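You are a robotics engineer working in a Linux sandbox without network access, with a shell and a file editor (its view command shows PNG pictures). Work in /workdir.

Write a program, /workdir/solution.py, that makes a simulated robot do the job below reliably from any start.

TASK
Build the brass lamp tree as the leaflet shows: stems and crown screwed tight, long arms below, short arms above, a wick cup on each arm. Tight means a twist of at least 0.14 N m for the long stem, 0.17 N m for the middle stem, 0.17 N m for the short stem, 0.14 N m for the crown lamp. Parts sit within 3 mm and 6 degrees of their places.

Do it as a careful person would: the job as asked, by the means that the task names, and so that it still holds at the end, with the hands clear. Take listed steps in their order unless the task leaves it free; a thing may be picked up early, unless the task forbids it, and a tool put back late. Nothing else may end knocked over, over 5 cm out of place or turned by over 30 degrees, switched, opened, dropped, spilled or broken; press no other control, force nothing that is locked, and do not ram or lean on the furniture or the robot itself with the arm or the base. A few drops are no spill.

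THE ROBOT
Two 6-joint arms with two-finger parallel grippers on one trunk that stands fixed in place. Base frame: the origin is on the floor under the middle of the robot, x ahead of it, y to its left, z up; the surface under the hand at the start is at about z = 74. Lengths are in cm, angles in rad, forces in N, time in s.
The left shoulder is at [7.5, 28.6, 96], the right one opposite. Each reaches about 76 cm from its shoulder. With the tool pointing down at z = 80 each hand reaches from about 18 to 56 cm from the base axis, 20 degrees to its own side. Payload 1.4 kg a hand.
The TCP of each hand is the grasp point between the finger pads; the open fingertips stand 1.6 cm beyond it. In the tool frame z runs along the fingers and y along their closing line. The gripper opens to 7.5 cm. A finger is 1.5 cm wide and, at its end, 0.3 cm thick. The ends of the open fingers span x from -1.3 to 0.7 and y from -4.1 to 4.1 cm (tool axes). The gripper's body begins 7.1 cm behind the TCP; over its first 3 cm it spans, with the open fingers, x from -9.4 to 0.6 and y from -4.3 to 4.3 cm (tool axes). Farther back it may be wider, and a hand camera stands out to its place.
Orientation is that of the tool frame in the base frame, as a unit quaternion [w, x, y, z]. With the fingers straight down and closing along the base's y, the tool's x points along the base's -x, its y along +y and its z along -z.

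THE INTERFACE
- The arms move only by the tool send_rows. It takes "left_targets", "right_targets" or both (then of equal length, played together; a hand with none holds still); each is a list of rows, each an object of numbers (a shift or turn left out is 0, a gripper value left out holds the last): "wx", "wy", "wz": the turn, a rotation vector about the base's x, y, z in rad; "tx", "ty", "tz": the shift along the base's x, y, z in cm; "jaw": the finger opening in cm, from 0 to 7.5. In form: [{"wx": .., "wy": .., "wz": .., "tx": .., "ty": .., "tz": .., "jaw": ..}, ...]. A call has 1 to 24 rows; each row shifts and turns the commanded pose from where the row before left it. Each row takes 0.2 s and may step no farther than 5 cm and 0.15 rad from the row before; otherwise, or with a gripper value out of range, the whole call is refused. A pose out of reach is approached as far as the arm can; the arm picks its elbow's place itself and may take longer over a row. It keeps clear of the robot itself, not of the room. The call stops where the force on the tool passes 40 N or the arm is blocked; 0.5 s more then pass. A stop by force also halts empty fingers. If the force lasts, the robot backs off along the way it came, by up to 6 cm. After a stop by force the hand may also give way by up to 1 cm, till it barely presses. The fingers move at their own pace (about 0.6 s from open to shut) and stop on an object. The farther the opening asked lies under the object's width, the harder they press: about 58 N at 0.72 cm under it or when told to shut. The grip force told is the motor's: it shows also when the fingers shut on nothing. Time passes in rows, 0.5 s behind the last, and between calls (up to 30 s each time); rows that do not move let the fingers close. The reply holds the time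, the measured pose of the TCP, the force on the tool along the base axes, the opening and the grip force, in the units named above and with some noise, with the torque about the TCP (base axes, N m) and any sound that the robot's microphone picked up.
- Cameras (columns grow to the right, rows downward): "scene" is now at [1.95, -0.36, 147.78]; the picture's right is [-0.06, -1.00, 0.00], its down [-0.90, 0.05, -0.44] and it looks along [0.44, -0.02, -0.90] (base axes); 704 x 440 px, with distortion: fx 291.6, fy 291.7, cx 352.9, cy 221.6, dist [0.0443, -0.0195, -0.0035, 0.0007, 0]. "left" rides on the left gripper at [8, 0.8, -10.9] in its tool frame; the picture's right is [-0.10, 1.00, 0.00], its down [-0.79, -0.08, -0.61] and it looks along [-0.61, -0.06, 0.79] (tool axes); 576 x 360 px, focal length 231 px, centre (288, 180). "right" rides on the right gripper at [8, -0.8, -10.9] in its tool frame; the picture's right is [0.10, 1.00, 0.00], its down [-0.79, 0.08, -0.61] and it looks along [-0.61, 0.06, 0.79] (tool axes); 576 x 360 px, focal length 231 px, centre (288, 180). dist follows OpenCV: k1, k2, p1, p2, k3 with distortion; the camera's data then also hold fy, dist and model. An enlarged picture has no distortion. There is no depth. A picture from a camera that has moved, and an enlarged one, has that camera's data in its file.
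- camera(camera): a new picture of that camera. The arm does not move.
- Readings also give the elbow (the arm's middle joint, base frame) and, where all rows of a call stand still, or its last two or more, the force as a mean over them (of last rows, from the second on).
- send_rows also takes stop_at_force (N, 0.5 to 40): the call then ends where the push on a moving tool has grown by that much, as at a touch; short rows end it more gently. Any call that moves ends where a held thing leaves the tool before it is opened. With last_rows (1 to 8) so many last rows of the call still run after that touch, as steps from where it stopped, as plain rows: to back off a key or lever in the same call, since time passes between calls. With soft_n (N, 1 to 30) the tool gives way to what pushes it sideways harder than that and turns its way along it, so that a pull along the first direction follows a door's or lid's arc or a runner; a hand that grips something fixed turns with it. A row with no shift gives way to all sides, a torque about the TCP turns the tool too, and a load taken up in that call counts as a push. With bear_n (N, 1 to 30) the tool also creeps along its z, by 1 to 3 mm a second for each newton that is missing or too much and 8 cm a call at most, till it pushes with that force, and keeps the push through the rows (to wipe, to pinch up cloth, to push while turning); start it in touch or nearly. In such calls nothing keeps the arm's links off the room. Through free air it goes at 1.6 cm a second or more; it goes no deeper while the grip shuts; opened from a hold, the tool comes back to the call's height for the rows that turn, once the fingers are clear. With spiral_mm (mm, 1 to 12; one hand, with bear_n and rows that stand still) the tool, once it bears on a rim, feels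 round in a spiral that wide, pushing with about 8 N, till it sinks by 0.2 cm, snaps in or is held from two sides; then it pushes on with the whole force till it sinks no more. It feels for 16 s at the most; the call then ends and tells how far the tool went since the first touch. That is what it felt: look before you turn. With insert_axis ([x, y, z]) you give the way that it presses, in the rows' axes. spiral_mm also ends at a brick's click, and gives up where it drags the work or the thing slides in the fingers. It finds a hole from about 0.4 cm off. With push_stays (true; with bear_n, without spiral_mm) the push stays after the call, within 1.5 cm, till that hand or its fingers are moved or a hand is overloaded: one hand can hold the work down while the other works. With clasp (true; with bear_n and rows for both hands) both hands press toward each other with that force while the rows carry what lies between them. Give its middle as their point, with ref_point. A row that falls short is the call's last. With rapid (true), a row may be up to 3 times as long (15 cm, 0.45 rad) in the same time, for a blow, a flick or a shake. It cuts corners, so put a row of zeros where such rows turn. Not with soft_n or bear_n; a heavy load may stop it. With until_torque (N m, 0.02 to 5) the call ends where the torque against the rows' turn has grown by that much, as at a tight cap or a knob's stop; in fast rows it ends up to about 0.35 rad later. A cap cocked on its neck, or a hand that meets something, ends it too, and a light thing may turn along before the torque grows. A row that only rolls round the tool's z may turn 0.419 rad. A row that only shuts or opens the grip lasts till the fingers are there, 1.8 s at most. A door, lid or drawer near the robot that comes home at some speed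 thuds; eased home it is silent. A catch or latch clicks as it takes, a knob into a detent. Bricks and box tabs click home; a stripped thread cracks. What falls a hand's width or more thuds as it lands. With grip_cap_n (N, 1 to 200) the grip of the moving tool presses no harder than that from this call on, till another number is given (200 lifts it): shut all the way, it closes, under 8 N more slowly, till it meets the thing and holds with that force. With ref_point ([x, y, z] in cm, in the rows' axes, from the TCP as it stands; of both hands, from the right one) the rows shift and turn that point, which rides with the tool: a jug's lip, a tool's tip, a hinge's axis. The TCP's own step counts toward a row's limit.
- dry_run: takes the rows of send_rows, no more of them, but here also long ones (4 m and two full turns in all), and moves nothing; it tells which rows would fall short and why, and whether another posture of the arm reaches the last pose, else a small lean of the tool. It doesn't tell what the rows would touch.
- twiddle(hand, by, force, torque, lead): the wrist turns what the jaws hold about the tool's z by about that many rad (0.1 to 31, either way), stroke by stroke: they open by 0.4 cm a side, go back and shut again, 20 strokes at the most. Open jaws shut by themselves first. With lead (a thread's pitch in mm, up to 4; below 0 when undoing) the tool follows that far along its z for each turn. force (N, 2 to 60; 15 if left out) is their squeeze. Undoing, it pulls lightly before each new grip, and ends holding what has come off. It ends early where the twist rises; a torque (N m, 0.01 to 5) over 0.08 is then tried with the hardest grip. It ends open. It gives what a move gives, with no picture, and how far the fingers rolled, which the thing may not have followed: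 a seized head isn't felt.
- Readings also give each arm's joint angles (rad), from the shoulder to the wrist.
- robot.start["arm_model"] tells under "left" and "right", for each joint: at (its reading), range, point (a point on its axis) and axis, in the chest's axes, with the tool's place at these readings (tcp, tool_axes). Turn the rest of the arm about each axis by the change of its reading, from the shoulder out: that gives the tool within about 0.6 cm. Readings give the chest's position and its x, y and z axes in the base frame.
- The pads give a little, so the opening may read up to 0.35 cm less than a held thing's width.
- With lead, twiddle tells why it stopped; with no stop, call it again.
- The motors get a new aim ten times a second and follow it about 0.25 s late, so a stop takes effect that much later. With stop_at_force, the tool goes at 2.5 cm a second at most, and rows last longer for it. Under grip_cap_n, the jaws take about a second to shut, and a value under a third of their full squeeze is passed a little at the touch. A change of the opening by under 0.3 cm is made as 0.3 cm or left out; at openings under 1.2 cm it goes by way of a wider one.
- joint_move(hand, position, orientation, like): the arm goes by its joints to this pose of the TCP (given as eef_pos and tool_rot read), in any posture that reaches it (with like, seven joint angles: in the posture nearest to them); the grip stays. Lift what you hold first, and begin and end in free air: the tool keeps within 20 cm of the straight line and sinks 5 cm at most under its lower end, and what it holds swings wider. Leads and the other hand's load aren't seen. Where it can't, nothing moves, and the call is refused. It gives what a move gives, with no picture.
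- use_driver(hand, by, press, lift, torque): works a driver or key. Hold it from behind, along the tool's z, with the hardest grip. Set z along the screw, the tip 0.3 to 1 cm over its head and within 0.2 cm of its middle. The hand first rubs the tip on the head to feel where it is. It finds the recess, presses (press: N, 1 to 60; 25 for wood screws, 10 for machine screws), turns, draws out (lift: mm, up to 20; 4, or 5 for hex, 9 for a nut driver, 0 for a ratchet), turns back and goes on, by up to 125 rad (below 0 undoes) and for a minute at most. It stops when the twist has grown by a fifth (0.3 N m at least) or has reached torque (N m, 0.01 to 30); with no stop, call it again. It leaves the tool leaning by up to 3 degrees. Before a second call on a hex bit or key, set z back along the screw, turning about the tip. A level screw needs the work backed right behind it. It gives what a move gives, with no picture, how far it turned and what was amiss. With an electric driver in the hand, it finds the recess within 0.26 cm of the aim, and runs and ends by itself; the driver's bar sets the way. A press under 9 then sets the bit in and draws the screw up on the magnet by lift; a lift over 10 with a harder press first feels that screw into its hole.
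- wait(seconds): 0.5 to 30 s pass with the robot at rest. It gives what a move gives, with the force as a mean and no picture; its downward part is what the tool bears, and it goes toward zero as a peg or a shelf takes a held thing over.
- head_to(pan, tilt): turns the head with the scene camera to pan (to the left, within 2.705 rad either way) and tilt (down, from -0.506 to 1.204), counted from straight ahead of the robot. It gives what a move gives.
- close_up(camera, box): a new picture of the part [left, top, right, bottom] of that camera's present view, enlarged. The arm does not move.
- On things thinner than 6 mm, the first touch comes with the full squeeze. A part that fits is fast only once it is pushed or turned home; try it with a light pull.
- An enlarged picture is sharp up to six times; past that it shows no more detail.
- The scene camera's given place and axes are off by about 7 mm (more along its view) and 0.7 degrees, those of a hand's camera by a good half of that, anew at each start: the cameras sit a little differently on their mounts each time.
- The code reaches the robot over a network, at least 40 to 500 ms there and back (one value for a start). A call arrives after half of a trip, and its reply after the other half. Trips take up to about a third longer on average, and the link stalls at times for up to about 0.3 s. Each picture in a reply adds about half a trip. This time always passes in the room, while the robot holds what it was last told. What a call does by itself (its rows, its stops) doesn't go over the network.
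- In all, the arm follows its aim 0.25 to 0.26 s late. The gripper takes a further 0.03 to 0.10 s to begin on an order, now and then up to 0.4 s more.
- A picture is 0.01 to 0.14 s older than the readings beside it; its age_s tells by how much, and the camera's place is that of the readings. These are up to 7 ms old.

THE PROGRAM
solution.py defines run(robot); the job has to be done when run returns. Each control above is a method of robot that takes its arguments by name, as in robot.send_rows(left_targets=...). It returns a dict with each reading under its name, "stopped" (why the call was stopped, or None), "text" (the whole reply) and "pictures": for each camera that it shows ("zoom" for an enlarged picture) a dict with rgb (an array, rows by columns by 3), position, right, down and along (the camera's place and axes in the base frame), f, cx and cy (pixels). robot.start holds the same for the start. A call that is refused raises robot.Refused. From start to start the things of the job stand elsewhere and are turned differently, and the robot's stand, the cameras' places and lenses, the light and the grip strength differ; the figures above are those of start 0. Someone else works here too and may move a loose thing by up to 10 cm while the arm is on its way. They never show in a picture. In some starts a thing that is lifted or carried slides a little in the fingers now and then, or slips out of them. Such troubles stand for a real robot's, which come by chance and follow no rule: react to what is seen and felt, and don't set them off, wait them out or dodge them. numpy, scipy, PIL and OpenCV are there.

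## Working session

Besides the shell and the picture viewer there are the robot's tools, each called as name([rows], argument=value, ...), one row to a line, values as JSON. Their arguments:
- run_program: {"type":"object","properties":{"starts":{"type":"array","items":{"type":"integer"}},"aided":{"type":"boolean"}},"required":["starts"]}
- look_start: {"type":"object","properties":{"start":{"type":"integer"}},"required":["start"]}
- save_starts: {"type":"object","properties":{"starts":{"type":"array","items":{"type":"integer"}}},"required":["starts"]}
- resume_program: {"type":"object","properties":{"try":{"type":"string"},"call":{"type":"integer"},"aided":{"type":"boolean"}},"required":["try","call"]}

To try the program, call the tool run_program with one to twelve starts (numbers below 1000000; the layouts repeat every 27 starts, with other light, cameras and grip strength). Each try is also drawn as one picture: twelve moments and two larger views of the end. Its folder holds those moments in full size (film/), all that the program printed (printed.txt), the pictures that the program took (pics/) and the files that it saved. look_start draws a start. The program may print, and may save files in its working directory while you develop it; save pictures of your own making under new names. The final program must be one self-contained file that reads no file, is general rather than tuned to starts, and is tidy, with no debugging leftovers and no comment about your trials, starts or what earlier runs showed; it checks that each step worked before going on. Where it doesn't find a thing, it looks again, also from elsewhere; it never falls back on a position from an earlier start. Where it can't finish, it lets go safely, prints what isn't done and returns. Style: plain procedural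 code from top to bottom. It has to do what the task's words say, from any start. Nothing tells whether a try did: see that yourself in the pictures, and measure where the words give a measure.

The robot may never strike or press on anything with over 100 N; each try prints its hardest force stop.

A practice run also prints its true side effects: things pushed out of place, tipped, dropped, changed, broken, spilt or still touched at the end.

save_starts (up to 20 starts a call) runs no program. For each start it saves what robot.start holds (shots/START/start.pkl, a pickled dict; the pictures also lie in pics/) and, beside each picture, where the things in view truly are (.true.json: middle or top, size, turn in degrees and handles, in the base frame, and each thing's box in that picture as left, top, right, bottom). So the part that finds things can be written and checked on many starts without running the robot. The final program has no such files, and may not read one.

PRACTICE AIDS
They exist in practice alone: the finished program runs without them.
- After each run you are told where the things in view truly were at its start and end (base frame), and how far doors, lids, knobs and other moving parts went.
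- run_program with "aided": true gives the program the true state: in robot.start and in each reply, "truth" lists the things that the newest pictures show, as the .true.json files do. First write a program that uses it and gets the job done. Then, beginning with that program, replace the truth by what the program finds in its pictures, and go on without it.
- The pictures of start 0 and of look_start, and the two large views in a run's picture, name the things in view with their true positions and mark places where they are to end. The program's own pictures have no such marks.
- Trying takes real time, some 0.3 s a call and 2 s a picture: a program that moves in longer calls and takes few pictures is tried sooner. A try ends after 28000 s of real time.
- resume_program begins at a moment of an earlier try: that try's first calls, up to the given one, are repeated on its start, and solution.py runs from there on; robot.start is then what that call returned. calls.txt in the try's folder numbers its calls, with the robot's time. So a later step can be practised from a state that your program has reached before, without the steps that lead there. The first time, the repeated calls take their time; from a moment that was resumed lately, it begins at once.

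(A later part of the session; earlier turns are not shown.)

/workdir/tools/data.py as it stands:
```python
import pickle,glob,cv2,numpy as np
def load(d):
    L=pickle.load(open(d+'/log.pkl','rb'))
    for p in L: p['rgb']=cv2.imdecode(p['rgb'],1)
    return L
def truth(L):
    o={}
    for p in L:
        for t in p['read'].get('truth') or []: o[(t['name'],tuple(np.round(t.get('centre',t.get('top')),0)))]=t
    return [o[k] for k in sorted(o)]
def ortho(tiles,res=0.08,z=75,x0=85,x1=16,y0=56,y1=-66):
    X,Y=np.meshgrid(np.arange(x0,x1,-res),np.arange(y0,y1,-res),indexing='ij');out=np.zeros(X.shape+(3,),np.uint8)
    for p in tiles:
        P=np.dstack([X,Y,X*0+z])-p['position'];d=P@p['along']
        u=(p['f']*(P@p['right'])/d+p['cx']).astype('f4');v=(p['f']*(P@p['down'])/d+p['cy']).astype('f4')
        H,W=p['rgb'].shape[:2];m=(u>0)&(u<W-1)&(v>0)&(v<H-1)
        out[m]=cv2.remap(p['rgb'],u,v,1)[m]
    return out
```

View /workdir/pics/m.png

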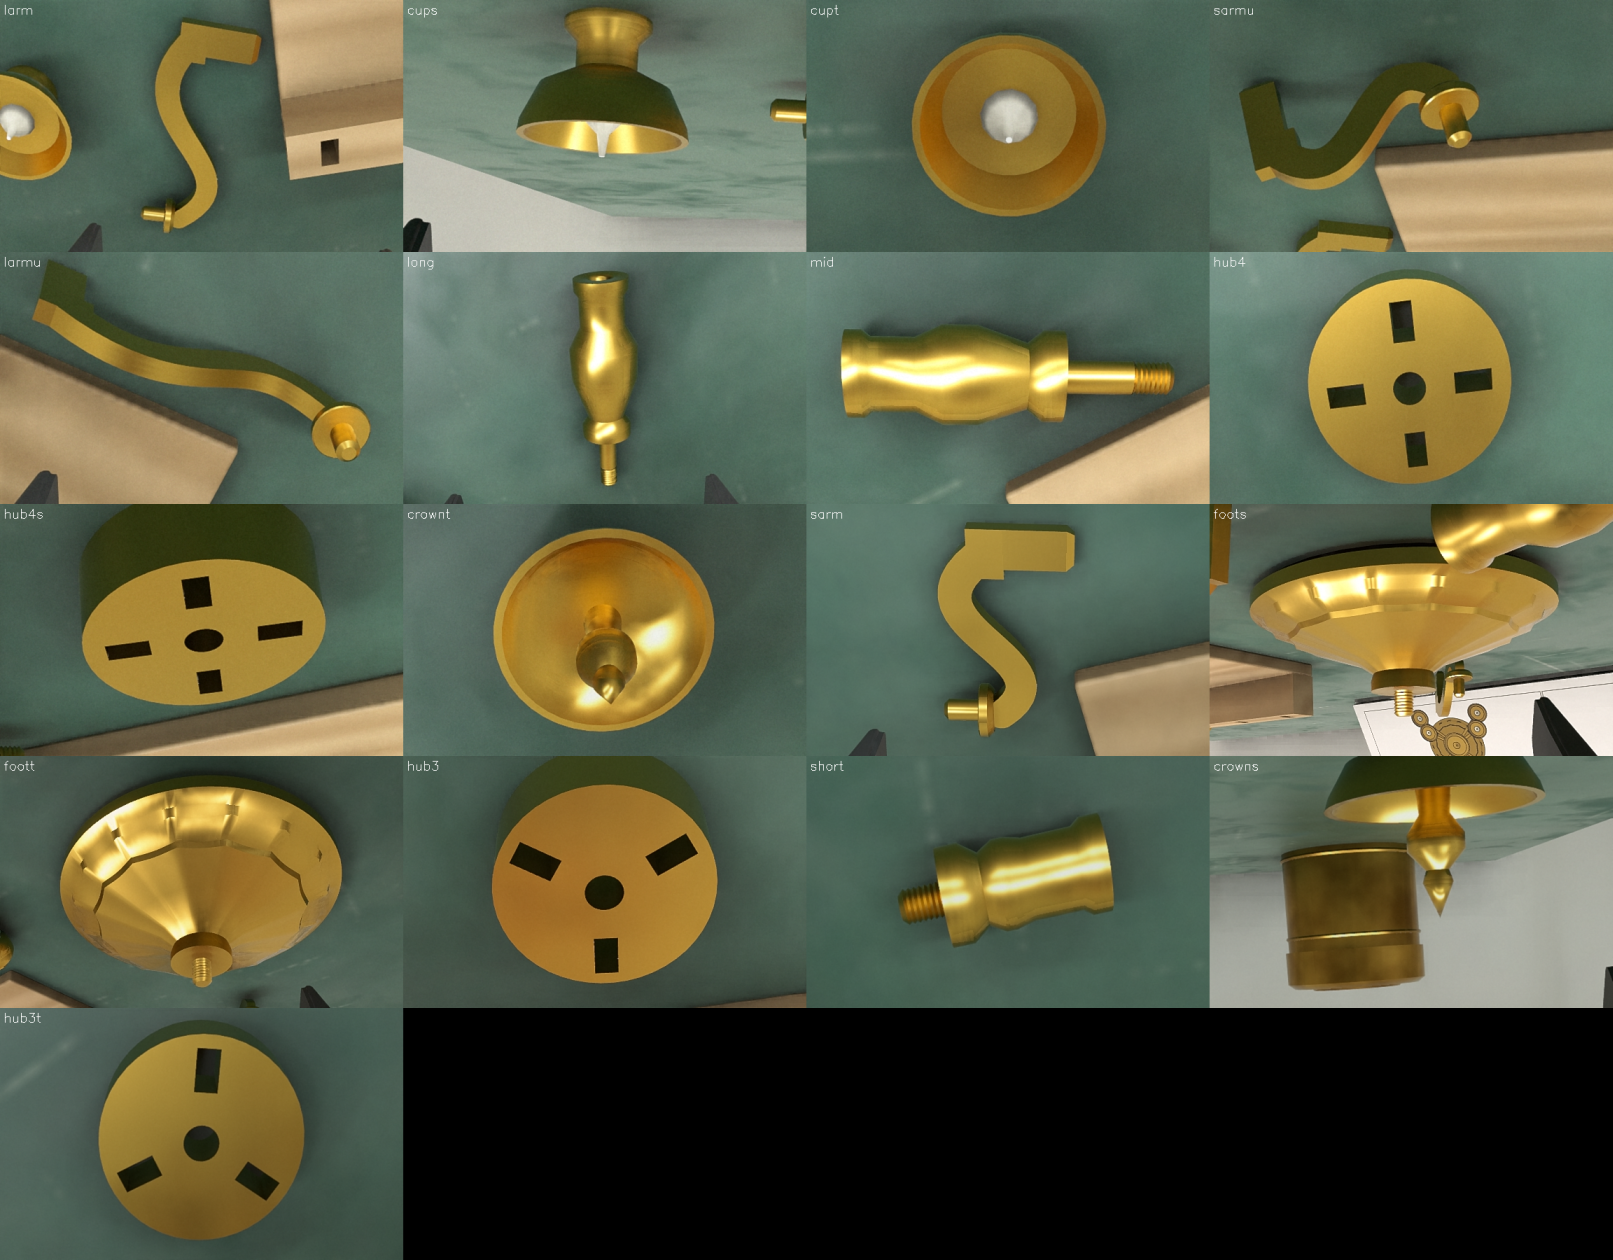

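View /workdir/pics/m2.png

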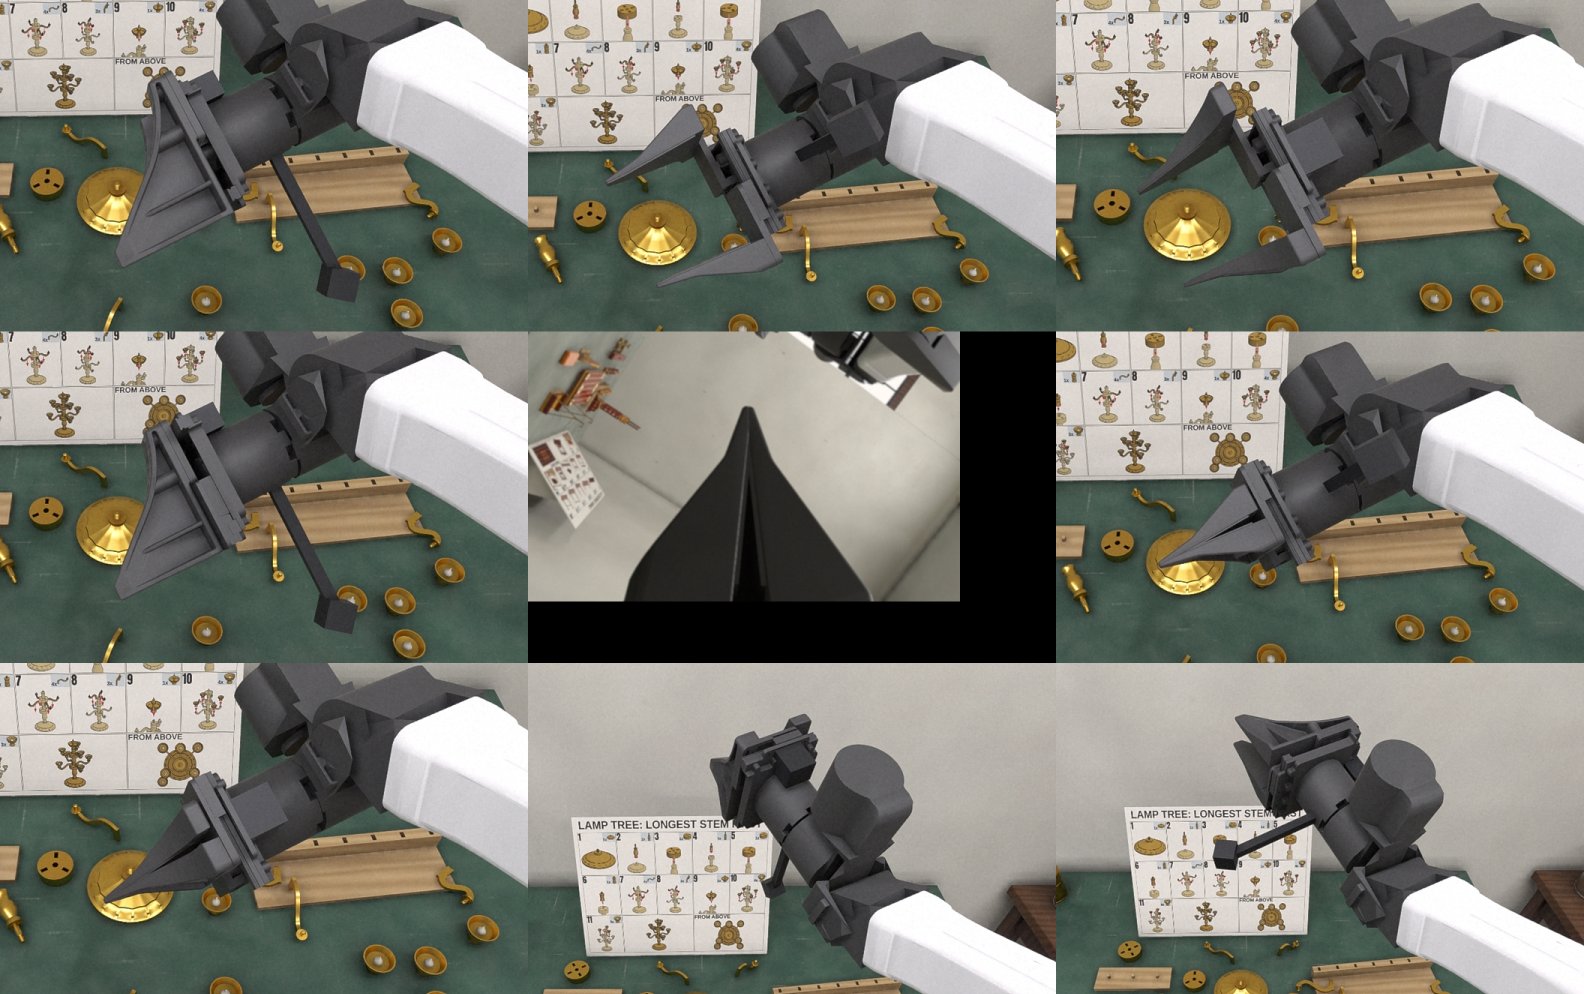

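```bash
cd /workdir
cat > src/10_base.py <<'E'
import os

os.environ.setdefault("OPENBLAS_NUM_THREADS", "1")

import cv2
import numpy as np
from scipy.interpolate import CubicSpline
from scipy.spatial.transform import Rotation

cv2.setNumThreads(1)

TABLE = 74.0
SIDE = {"left": 1, "right": -1}
OTHER = {"left": "right", "right": "left"}
UP = np.array([0.0, 0.0, 1.0])


# ---------------------------------------------------------------- poses (4 x 4, or stacks of them)

def rot(vector):
    return cv2.Rodrigues(np.array(vector, float))[0]


def rotvec(R):
    return Rotation.from_matrix(R).as_rotvec()


def pose(R=None, at=(0, 0, 0)):
    R, at = np.eye(3) if R is None else R, np.asarray(at, float)
    T = np.zeros(np.broadcast_shapes(R.shape[:-2], at.shape[:-1]) + (4, 4))
    T[..., :3, :3], T[..., :3, 3], T[..., 3, 3] = R, at, 1
    return T


def shift(x, y, z):
    return pose(at=np.stack(np.broadcast_arrays(x, y, z), -1))


def turn(axis, angle):
    """A turn about x, y or z (axis 0, 1 or 2)."""
    i, j = (axis + 1) % 3, (axis + 2) % 3
    T = np.zeros(np.shape(angle) + (4, 4))
    T[..., axis, axis] = T[..., 3, 3] = 1
    T[..., i, i] = T[..., j, j] = np.cos(angle)
    T[..., j, i] = np.sin(angle)
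    T[..., i, j] = -T[..., j, i]
    return T


def inverse(T):
    R = np.swapaxes(T[..., :3, :3], -1, -2)
    return pose(R, -(R @ T[..., :3, 3:])[..., 0])


def apply(T, points):
    if T.ndim == 2:
        return np.asarray(points) @ T[:3, :3].T + T[:3, 3]
    return np.asarray(points) @ np.swapaxes(T[..., :3, :3], -1, -2) + T[..., None, :3, 3]


def moved(T, by):
    T = T.copy()
    T[..., :3, 3] += by
    return T


def nudged(T, step):
    """T shifted by step[:3] and turned about its own origin by step[3:]."""
    return pose(rot(step[3:]) @ T[:3, :3], T[:3, 3] + step[:3])


def difference(T, origin):
    """The step that nudges origin to T."""
    return np.r_[T[:3, 3] - origin[:3, 3], rotvec(T[:3, :3] @ origin[:3, :3].T)]


def norm(v):
    return np.sqrt(np.einsum("...i,...i", v, v))


def unit(v):
    v = np.asarray(v, float)
    return v / (norm(v)[..., None] + 1e-12)


def angle_between(a, b):
    return np.arccos(np.clip(np.sum(unit(a) * unit(b), -1), -1, 1))


def swing(a, b):
    """The least rotation that takes direction a to direction b."""
    return rot(unit(np.cross(a, b)) * angle_between(a, b))


def wrap(angle, period=2 * np.pi):
    return (angle + period / 2) % period - period / 2


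E
cat > src/20_solids.py <<'E'
# ---------------------------------------------------------------- solids: outlines, edges and distances

def outline_normals(outline):
    """Side vectors and outward normals of a closed outline."""
    sides = np.roll(outline, -1, 0) - outline
    sense = np.sign(np.sum(outline[:, 0] * sides[:, 1] - outline[:, 1] * sides[:, 0]))
    return sides, unit(sense * np.c_[sides[:, 1], -sides[:, 0]])


def fractions(length, spacing):
    count = max(1, int(round(length / spacing)))
    return (np.arange(count) + 0.5) / count


def edge_rows(points, tangent, normal_a, normal_b):
    return np.hstack(np.broadcast_arrays(points, tangent, normal_a, normal_b))


def lathe(profile, at=(0, 0, 0), spacing=0.14):
    """A turned solid; its profile (radius, height) runs from the axis round to the axis."""
    profile = np.array(profile, float)
    sides, normals = outline_normals(profile)
    edges, flanks = [], []
    for i, (r, z) in enumerate(profile):
        if r > 0:
            a = 2 * np.pi * fractions(2 * np.pi * r, spacing * max(1, r / 2))
            out = np.c_[np.cos(a), np.sin(a), 0 * a]
            faces = [n[0] * out + n[1] * UP for n in (normals[i - 1], normals[i])]
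            edges.append(edge_rows(r * out + z * UP + at, np.cross(UP, out), *faces))
        if abs(normals[i, 0]) > 0.05 and r + sides[i, 0] / 2 > 0:
            flanks += [np.r_[profile[i] + f * sides[i], normals[i]] for f in fractions(norm(sides[i]), spacing)]
    radius = profile[:, 0].max()
    return {"outline": profile, "at": np.array(at, float), "edges": np.vstack(edges), "flanks": np.array(flanks),
            "box": np.array([[-radius, -radius, profile[:, 1].min()], [radius, radius, profile[:, 1].max()]]) + at}


def plate(outline, y_from, y_to, spacing=0.14):
    """A flat solid with the outline (x, z) between two values of y."""
    outline = np.array(outline, float)
    corners, sides, normals = (np.insert(a, 1, 0, 1) for a in (outline, *outline_normals(outline)))
    across = np.array([0.0, 1.0, 0.0])
    edges = []
    for i, corner in enumerate(corners):
        along = corner + fractions(norm(sides[i]), spacing)[:, None] * sides[i]
        edges.append(edge_rows(along + y_from * across, unit(sides[i]), normals[i], -across))
        edges.append(edge_rows(along + y_to * across, unit(sides[i]), normals[i], across))
        ys = y_from + (y_to - y_from) * fractions(y_to - y_from, spacing)
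        edges.append(edge_rows(corner + ys[:, None] * across, across, normals[i - 1], normals[i]))
    return {"outline": outline, "edges": np.vstack(edges),
            "box": np.array([corners.min(0) + y_from * across, corners.max(0) + y_to * across])}


def block(xs, ys, zs, spacing=0.5):
    return plate([(xs[0], zs[0]), (xs[1], zs[0]), (xs[1], zs[1]), (xs[0], zs[1])], *ys, spacing)


def distance_table(solid):
    """Signed distances round a solid's outline, with the table's corner and cell size."""
    if "table" not in solid:
        outline = solid["outline"]
        cell = max(0.02, np.ptp(outline, axis=0).max() / 400)
        corner = outline.min(0) - 0.8
        inside = np.zeros(((np.ptp(outline, axis=0) + 1.6) / cell).astype(int)[::-1], np.uint8)
        for mirror in ((1, 1), (-1, 1)) if "at" in solid else ((1, 1),):
            cv2.fillPoly(inside, [np.round((outline * mirror - corner) / cell * 16).astype(np.int32)], 1, shift=4)
        depth, gap = (cv2.distanceTransform(m, cv2.DIST_L2, 0) for m in (inside, 1 - inside))
        solid["table"] = ((gap - np.maximum(depth - 1, 0)) * np.float32(cell), corner, cell)
    return solid["table"]


def solid_distance(solid, points):
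    table, corner, cell = distance_table(solid)
    x, y, z = points[..., 0], points[..., 1], points[..., 2]
    if "at" in solid:
        x, z = np.sqrt((x - solid["at"][0]) ** 2 + (y - solid["at"][1]) ** 2), z - solid["at"][2]
    u, v = (x - corner[0]) / cell + 0.5, (z - corner[1]) / cell + 0.5
    column, line = np.clip(u, 0, table.shape[1] - 1), np.clip(v, 0, table.shape[0] - 1)
    d = table[line.astype(int), column.astype(int)] + 0.9 * cell * np.sqrt((u - column) ** 2 + (v - line) ** 2)
    if "at" in solid:
        return d
    beside = np.maximum(solid["box"][0, 1] - y, y - solid["box"][1, 1])
    return np.where((d > 0) & (beside > 0), np.sqrt(d * d + beside * beside), np.maximum(d, beside))


def make_shape(solids, marks=()):
    """A rigid thing of several solids; marks are further edges on its faces."""
    boxes = np.array([s["box"] for s in solids])
    box = np.array([boxes[:, 0].min(0), boxes[:, 1].max(0)])
    return {"solids": solids, "edges": np.vstack([s["edges"] for s in solids] + list(marks)),
            "box": box, "middle": box.mean(0), "radius": norm(box[1] - box[0]) / 2}


def shape_distance(shape, points):
    return np.min([solid_distance(s, points) for s in shape["solids"]], 0)


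def contour(shape, eye):
    """Points on the edges that face the eye, their tangents, and outward normals (zero on creases)."""
    points, tangents, a, b = np.split(shape["edges"], 4, 1)
    sight = unit(eye - points)
    face_a, face_b = np.sum(a * sight, 1), np.sum(b * sight, 1)
    rim = face_a * face_b <= 0
    keep = rim | (np.sum(a * b, 1) < 0.55) & (np.minimum(face_a, face_b) > 0.08)
    found = [(points[keep], tangents[keep], ((a + b) * rim[:, None])[keep])]
    for solid in shape["solids"]:
        if "at" in solid:
            e = eye - solid["at"]
            r, z, nr, nz = solid["flanks"].T
            cosine = (r - nz * (e[2] - z) / nr) / (norm(e[:2]) + 1e-9)
            r, z, nr, nz, cosine = (c[abs(cosine) < 1, None] for c in (r, z, nr, nz, cosine))
            for sense in (1, -1):
                angle = np.arctan2(e[1], e[0]) + sense * np.arccos(cosine)
                out = np.hstack([np.cos(angle), np.sin(angle), 0 * angle])
                found.append((r * out + z * UP + solid["at"], nr * UP - nz * out, nr * out + nz * UP))
    return [np.vstack(column) for column in zip(*found)]


def hidden_by(shape, points, eye, margin):
    """Which points the shape, grown by margin, hides from the eye (all in its own frame)."""
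    hidden = np.zeros(len(points), bool)
    sight = eye - points + 1e-9
    for solid in shape["solids"]:
        a, b = (solid["box"][0] - margin - points) / sight, (solid["box"][1] + margin - points) / sight
        enter, leave = np.maximum(np.minimum(a, b).max(1), 0), np.minimum(np.maximum(a, b).min(1), 1)
        i = np.flatnonzero((enter < leave) & ~hidden)
        if len(i):
            steps = enter[i, None] + (leave - enter)[i, None] * np.linspace(0.02, 0.98, 20) ** 1.3
            hidden[i] = solid_distance(solid, points[i, None] + steps[..., None] * sight[i, None]).min(1) < margin
    return hidden


E
cat > src/40_fit.py <<'E'
# ---------------------------------------------------------------- fitting shapes to the edges in pictures
# A frame is a dict with its pose "T" in its "parent" frame (or the room) and perhaps a "shape".
# A view is a picture with its pinhole figures and the frame of its camera.

def placed(frame):
    return frame["T"] if frame.get("parent") is None else placed(frame["parent"]) @ frame["T"]


def lineage(frame):
    return [] if frame is None else [frame] + lineage(frame.get("parent"))


def middle(frame):
    return apply(placed(frame), frame["shape"]["middle"])


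def make_view(picture, camera):
    return {"rgb": picture["rgb"], "f": picture["f"], "centre": np.array([picture["cx"], picture["cy"]]) - 0.5,
            "camera": camera, "levels": {}}


def project(view, points):
    """Pixels and depths of points of the room."""
    local = apply(inverse(placed(view["camera"])), points)
    depth = np.maximum(local[..., 2], 0.1)
    return view["f"] * local[..., :2] / depth[..., None] + view["centre"], depth


def in_picture(view, pixels, border=2):
    return np.all((pixels > border) & (pixels < np.array(view["rgb"].shape[1::-1]) - 1 - border), -1)


def hidden_from(eye, points, frames, margin=0.08):
    hidden = np.zeros(len(points), bool)
    if not len(points):
        return hidden
    centre = points.mean(0)
    reach, sight = norm(points - centre).max(), unit(eye - centre)
    for frame in frames:
        offset = middle(frame) - centre
        if norm(offset - sight * max(offset @ sight, 0)) < reach + frame["shape"]["radius"]:
            back = inverse(placed(frame))
            hidden[~hidden] = hidden_by(frame["shape"], apply(back, points[~hidden]), apply(back, eye), margin)
    return hidden


def visible_edges(view, frame, others, most=420):
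    """The contour of a frame's shape, as far as the view shows it."""
    T, eye = placed(frame), placed(view["camera"])[:3, 3]
    local_eye = apply(inverse(T), eye)
    points, tangents, outward = contour(frame["shape"], local_eye)
    room = apply(T, points)
    across_sight = norm(np.cross(tangents, unit(local_eye - points))) > 0.3
    keep = np.flatnonzero(in_picture(view, project(view, room)[0]) & across_sight)
    keep = keep[::1 + len(keep) // (2 * most)]
    keep = keep[~hidden_by(frame["shape"], points[keep], local_eye, -0.025)]
    keep = keep[~hidden_from(eye, room[keep], [o for o in others if o is not frame])]
    return points[keep], tangents[keep], outward[keep]


def edge_geometry(view, frame, edges):
    """Room points, pixels and picture normals of edges, and how a shift in the room moves them."""
    T, camera = placed(frame), placed(view["camera"])
    relative = inverse(camera) @ T
    local = apply(relative, edges[0])
    plane = np.cross(local, edges[1] @ relative[:3, :3].T)
    plane[np.sum(plane * (edges[2] @ relative[:3, :3].T), 1) < 0] *= -1
    plane /= norm(plane[:, :2])[:, None] + 1e-12
    scale = view["f"] / np.maximum(local[:, 2:], 0.1)
    return apply(T, edges[0]), scale * local[:, :2] + view["centre"], plane[:, :2], scale * plane @ camera[:3, :3].T


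def colours_at(view, pixels, step):
    """Colours at pixels (rows by columns by 2), from a copy of the picture as coarse as step."""
    level = int(np.clip(np.log2(max(step, 1)) + 0.4, 0, 4))
    levels = view["levels"]
    for k in range(level + 1):
        if k not in levels:
            levels[k] = cv2.pyrDown(levels[k - 1]) if k else cv2.GaussianBlur(view["rgb"], (0, 0), 0.6)
    where = (pixels / 2 ** level).astype(np.float32)
    return cv2.remap(levels[level], where, None, cv2.INTER_LINEAR, borderMode=cv2.BORDER_REPLICATE).astype(np.float32)


def yellowness(rgb):
    """About 0.7 on brass, 0.35 on wood and 0 on the table, the leaflet and the robot."""
    warm = (rgb[..., 0] + rgb[..., 1]) / 2
    return (warm - rgb[..., 2]) / (warm + 6)


def contrast(a, b):
    change = a - b
    grey = (change[..., 0] + change[..., 1] + change[..., 2]) / 3
    brightness = (a[..., 1] + b[..., 1]) / 2
    return np.sqrt((grey ** 2 + 1.5 * norm(change - grey[..., None]) ** 2) * 100 / (brightness + 20))


def edge_strength(inner, outer, along, is_rim):
    """0 to 1: how much two colours look like the two sides of an edge; a rim is yellower within."""
    strength = np.maximum(contrast(inner, outer) - 0.8 * along - 1.5, 0)
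    fall = np.clip((yellowness(inner) - yellowness(outer)) / 0.15, -1, 1)
    return strength / (strength + 10) * (0.65 + 0.35 * fall * is_rim)


def edge_candidates(view, pixels, normals, is_rim, spread):
    """Offsets along each normal at which the picture has an edge, and those edges' strengths."""
    step = max(1.0, spread / 2.5)
    offsets = np.arange(-9, 10) * step
    line = pixels[:, None] + offsets[:, None] * normals[:, None]
    sideways = (normals[:, ::-1] * [step, -step])[:, None]
    one, two = colours_at(view, line + sideways, step), colours_at(view, line - sideways, step)
    colour = (one + two + colours_at(view, line, step)) / 3
    slope = norm(colour[:, 2:] - colour[:, :-2])
    before, here, after = slope[:, :-2], slope[:, 1:-1], slope[:, 2:]
    strength = edge_strength(colour[:, 1:-3], colour[:, 3:-1], contrast(one, two)[:, 2:-2], is_rim[:, None])
    strength *= (here >= before) & (here > after)
    fine = np.clip(0.5 * (after - before) / np.maximum(2 * here - before - after, 1e-6), -0.5, 0.5)
    best = np.argsort(-strength, 1)[:, :4]
    return np.take_along_axis(offsets[2:-2] + fine * step, best, 1), np.take_along_axis(strength, best, 1)


def belief(frame, shift_sigma, turn_sigma):
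    """A frame set free for fitting, with how far it may lie from its present pose (parent's axes)."""
    return frame, frame["T"].copy(), np.diag(1 / np.r_[np.ones(3) * shift_sigma, np.ones(3) * turn_sigma] ** 2)


def fit(pairs, beliefs, others=(), spreads=(0.2, 0.1, 0.05, 0.02)):
    """Moves the freed frames until the shapes lie on the pictures' edges.

    pairs are (view, frame); spreads are the search widths in cm, pass by pass. Returns for each pair the
    share of its visible contour that met an edge and the number of its points, and the poses' covariance.
    """
    index = {id(frame): 6 * k for k, (frame, _, _) in enumerate(beliefs)}
    size = 6 * len(beliefs)
    for spread in spreads:
        terms = []
        for k, (view, frame) in enumerate(pairs):
            edges = visible_edges(view, frame, others)
            if len(edges[0]) >= 6:
                _, pixels, normals, gain = edge_geometry(view, frame, edges)
                width = max(0.8, spread * np.median(norm(gain)))
                found = edge_candidates(view, pixels, normals, norm(edges[2]) > 0, width)
                terms.append((k, edges, pixels, width, *found))
        shares, counts = np.zeros(len(pairs)), np.zeros(len(pairs))
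        for narrowing in (1.0, 0.8, 0.6):
            hessian, gradient = np.zeros((size, size)), np.zeros(size)
            for frame, expected, information in beliefs:
                part = slice(index[id(frame)], index[id(frame)] + 6)
                hessian[part, part] += information
                gradient[part] += information @ difference(expected, frame["T"])
            for k, edges, first_pixels, width, offsets, strengths in terms:
                view, frame = pairs[k]
                points, pixels, normals, gain = edge_geometry(view, frame, edges)
                errors = offsets - np.sum((pixels - first_pixels) * normals, 1)[:, None]
                odds = strengths ** 2 * np.exp(-0.5 * (errors / max(width * narrowing, 0.7)) ** 2)
                total = odds.sum(1)
                trust = total / (total + 0.03)
                shares[k], counts[k] = trust.mean(), len(trust)
                error = (odds * errors).sum(1) / (total + 1e-9)
                weight = trust / max(width * 0.7, 1.0) ** 2 / max(1, len(trust) / 120)
                blocks, columns = [], []
                moving, watching = lineage(frame), lineage(view["camera"])
                for sign, chain, shared in ((1, moving, watching), (-1, watching, moving)):
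                    for link in chain:
                        if id(link) in index and not any(link is s for s in shared):
                            axes = np.eye(3) if link.get("parent") is None else placed(link["parent"])[:3, :3]
                            lever = np.cross(points - placed(link)[:3, 3], gain)
                            blocks += [sign * gain @ axes, sign * lever @ axes]
                            columns += range(index[id(link)], index[id(link)] + 6)
                if blocks:
                    J = np.hstack(blocks)
                    hessian[np.ix_(columns, columns)] += J.T @ (J * weight[:, None])
                    gradient[columns] += J.T @ (weight * error)
            step = np.linalg.solve(hessian, gradient)
            for frame, _, _ in beliefs:
                frame["T"] = nudged(frame["T"], step[index[id(frame)]:][:6])
    return shares, counts, np.linalg.inv(hessian)


def likely_shifts(view, frames, others, reach, count=2):
    """Shifts in the room, across the line of sight and within reach, that bring the frames onto edges."""
    found = [(frame, visible_edges(view, frame, others, 150)) for frame in frames]
    if sum(len(edges[0]) for _, edges in found) < 12:
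        return [np.zeros(3)]
    points, pixels, normals, _ = (np.vstack(c) for c in zip(*[edge_geometry(view, f, e) for f, e in found]))
    is_rim = np.concatenate([norm(edges[2]) > 0 for _, edges in found])
    scale = view["f"] / np.median(project(view, points)[1])
    step = max(1.0, scale * max(0.07, reach / 22))
    span = int(reach * scale / step) + 1
    corner = pixels.min(0) - (span + 2) * step
    cells = np.round((pixels - corner) / step).astype(int)
    grid = corner + step * np.dstack(np.meshgrid(*(np.arange(n + span + 3) for n in cells.max(0))))
    sector = np.round(np.arctan2(normals[:, 1], normals[:, 0]) / (np.pi / 6)).astype(int) % 12
    around = [colours_at(view, grid + step * np.array([np.cos(a), np.sin(a)]), step) for a in np.arange(12) * np.pi / 6]
    score = np.zeros((2 * span + 1, 2 * span + 1), np.float32)
    for k in np.unique(sector):
        along = contrast(around[(k + 3) % 12], around[k - 3])
        both = edge_strength(around[k - 6], around[k], along, np.array([0, 1], np.float32)[:, None, None])
        for (u, v), rim in zip(cells[sector == k], is_rim[sector == k]):
            score += both[int(rim), v - span:v + span + 1, u - span:u + span + 1]
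    score = cv2.GaussianBlur(score, (0, 0), 0.7)
    peaks = np.argwhere((score == cv2.dilate(score, np.ones((5, 5)))) & (score >= 0.75 * score.max()))
    peaks = sorted(peaks, key=lambda p: -score[p[0], p[1]])[:count]
    return [placed(view["camera"])[:3, :2] @ (p[::-1] - span) * step / scale for p in peaks]


E
cat > tools/dev.py <<'E'
import glob,sys,os
sys.path.insert(0,'/workdir/tools')
for _f in sorted(glob.glob('/workdir/src/[0-9]*.py')): exec(compile(open(_f).read(),_f,'exec'))
from data import *
from plot import grid,plot
import time
np.set_printoptions(precision=3,suppress=True,linewidth=200)
def camT(p):
    u,_,v=np.linalg.svd(np.c_[p['right'],p['down'],p['along']]);return pose(u@v,p['position'])
def overlay(view,frames,others=(),k=1,crop=False,text=None):
    im=cv2.resize(view['rgb'][...,::-1],None,fx=k,fy=k,interpolation=cv2.INTER_CUBIC);allp=[]
    for f in frames:
        e=visible_edges(view,f,others)
        if not len(e[0]): continue
        px=(edge_geometry(view,f,e)[1]+.5)*k-.5;allp.append(px)
        for p,o in zip(px,e[2]): cv2.circle(im,tuple(np.round(p*16).astype(int)),10,(0,0,255) if o.any() else (255,0,0),-1,cv2.LINE_AA,4)
    if crop and allp:
        a=np.vstack(allp);lo=np.maximum(a.min(0)-crop,0).astype(int);hi=(a.max(0)+crop).astype(int);im=im[lo[1]:hi[1],lo[0]:hi[0]].copy()
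    if text: cv2.putText(im,text,(3,12),0,.42,(255,255,255))
    return im
def photos():
    return {p['tag']:p for s in ('010_start5','008_start6','010_start7','008_start8','008_start0') for p in load('/workdir/runs/'+s)}
def rectify(view,T,xs,zs,res=0.0125,y=0):
    X,Z=np.meshgrid(np.arange(xs[0],xs[1],res),np.arange(zs[1],zs[0],-res))
    px=project(view,apply(T,np.dstack([X,X*0+y,Z])))[0].astype('f4');im=cv2.remap(view['rgb'][...,::-1].copy(),px,None,cv2.INTER_CUBIC);o=im.copy()
    for x in np.arange(np.ceil(xs[0]),xs[1]): u=int(round((x-xs[0])/res));cv2.line(o,(u,0),(u,9999),(255,255,255));cv2.putText(im,'%d'%x,(u+2,12),0,.4,(0,0,255))
    for z in np.arange(np.ceil(zs[0]),zs[1]): v=int(round((zs[1]-z)/res));cv2.line(o,(0,v),(9999,v),(255,255,255));cv2.putText(im,'%d'%z,(2,v-2),0,.4,(0,0,255))
    return cv2.addWeighted(im,.7,o,.3,0)
E
cat > /tmp/a.py <<'E'
exec(open('/workdir/tools/dev.py').read())
P=photos();ims=[]
for t in ('larm','sarm'):
    im=cv2.resize(P[t]['rgb'][:,180:400,::-1],None,fx=2.5,fy=2.5,interpolation=cv2.INTER_CUBIC);ims.append(im)
im=P['crowns_w']['rgb'];b=np.array(P['crowns']['box']).astype(int)
ims.append(cv2.resize(im[b[1]-40:b[3],b[0]+10:b[2],::-1],None,fx=5,fy=5,interpolation=cv2.INTER_CUBIC))
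grid(ims,3,'/workdir/pics/m.png')
E
python3 /tmp/a.py
```

```text
bash: src/10_base.py: No such file or directory
bash: src/20_solids.py: No such file or directory
bash: src/40_fit.py: No such file or directory
```

View /workdir/pics/m.png

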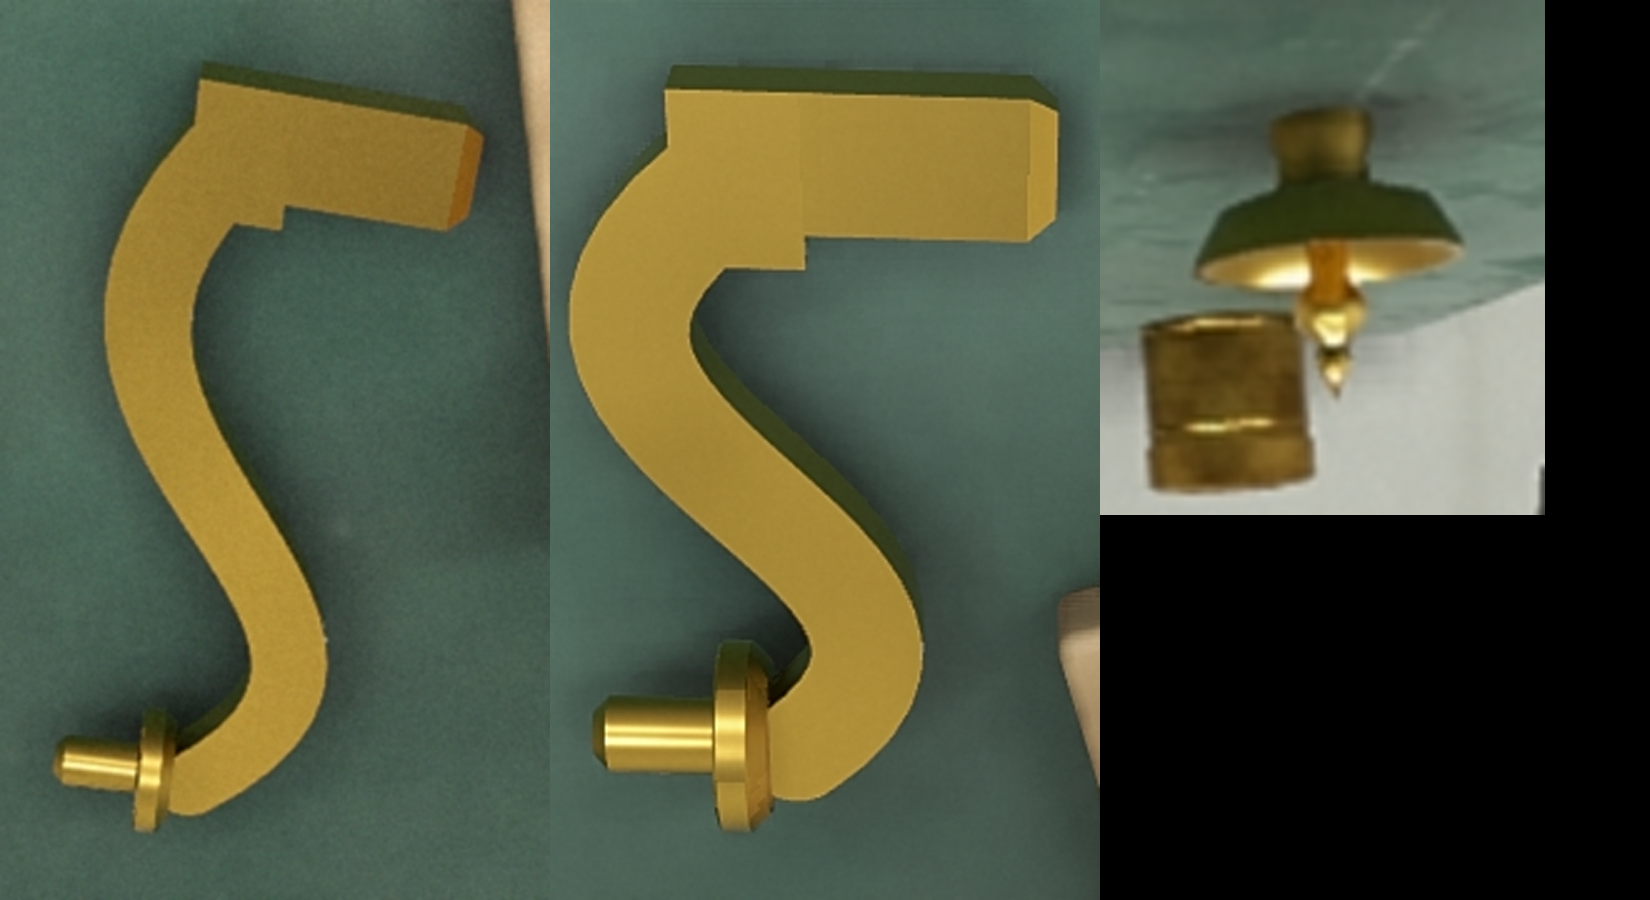

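```bash
mkdir -p /workdir/src; ls -t /tmp/bash_jobs.$UID/ | head -3; ls -la /tmp/bash_jobs.$UID/$(ls -t /tmp/bash_jobs.$UID/ | sed -n 2p)
```

```text
1cf8d618e85f
total 12
drwx------ 3 agent agent 4096 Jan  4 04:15 .
drwxrwxrwt 5 root  root  4096 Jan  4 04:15 ..
drwx------ 2 agent agent 4096 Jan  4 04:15 1cf8d618e85f
```

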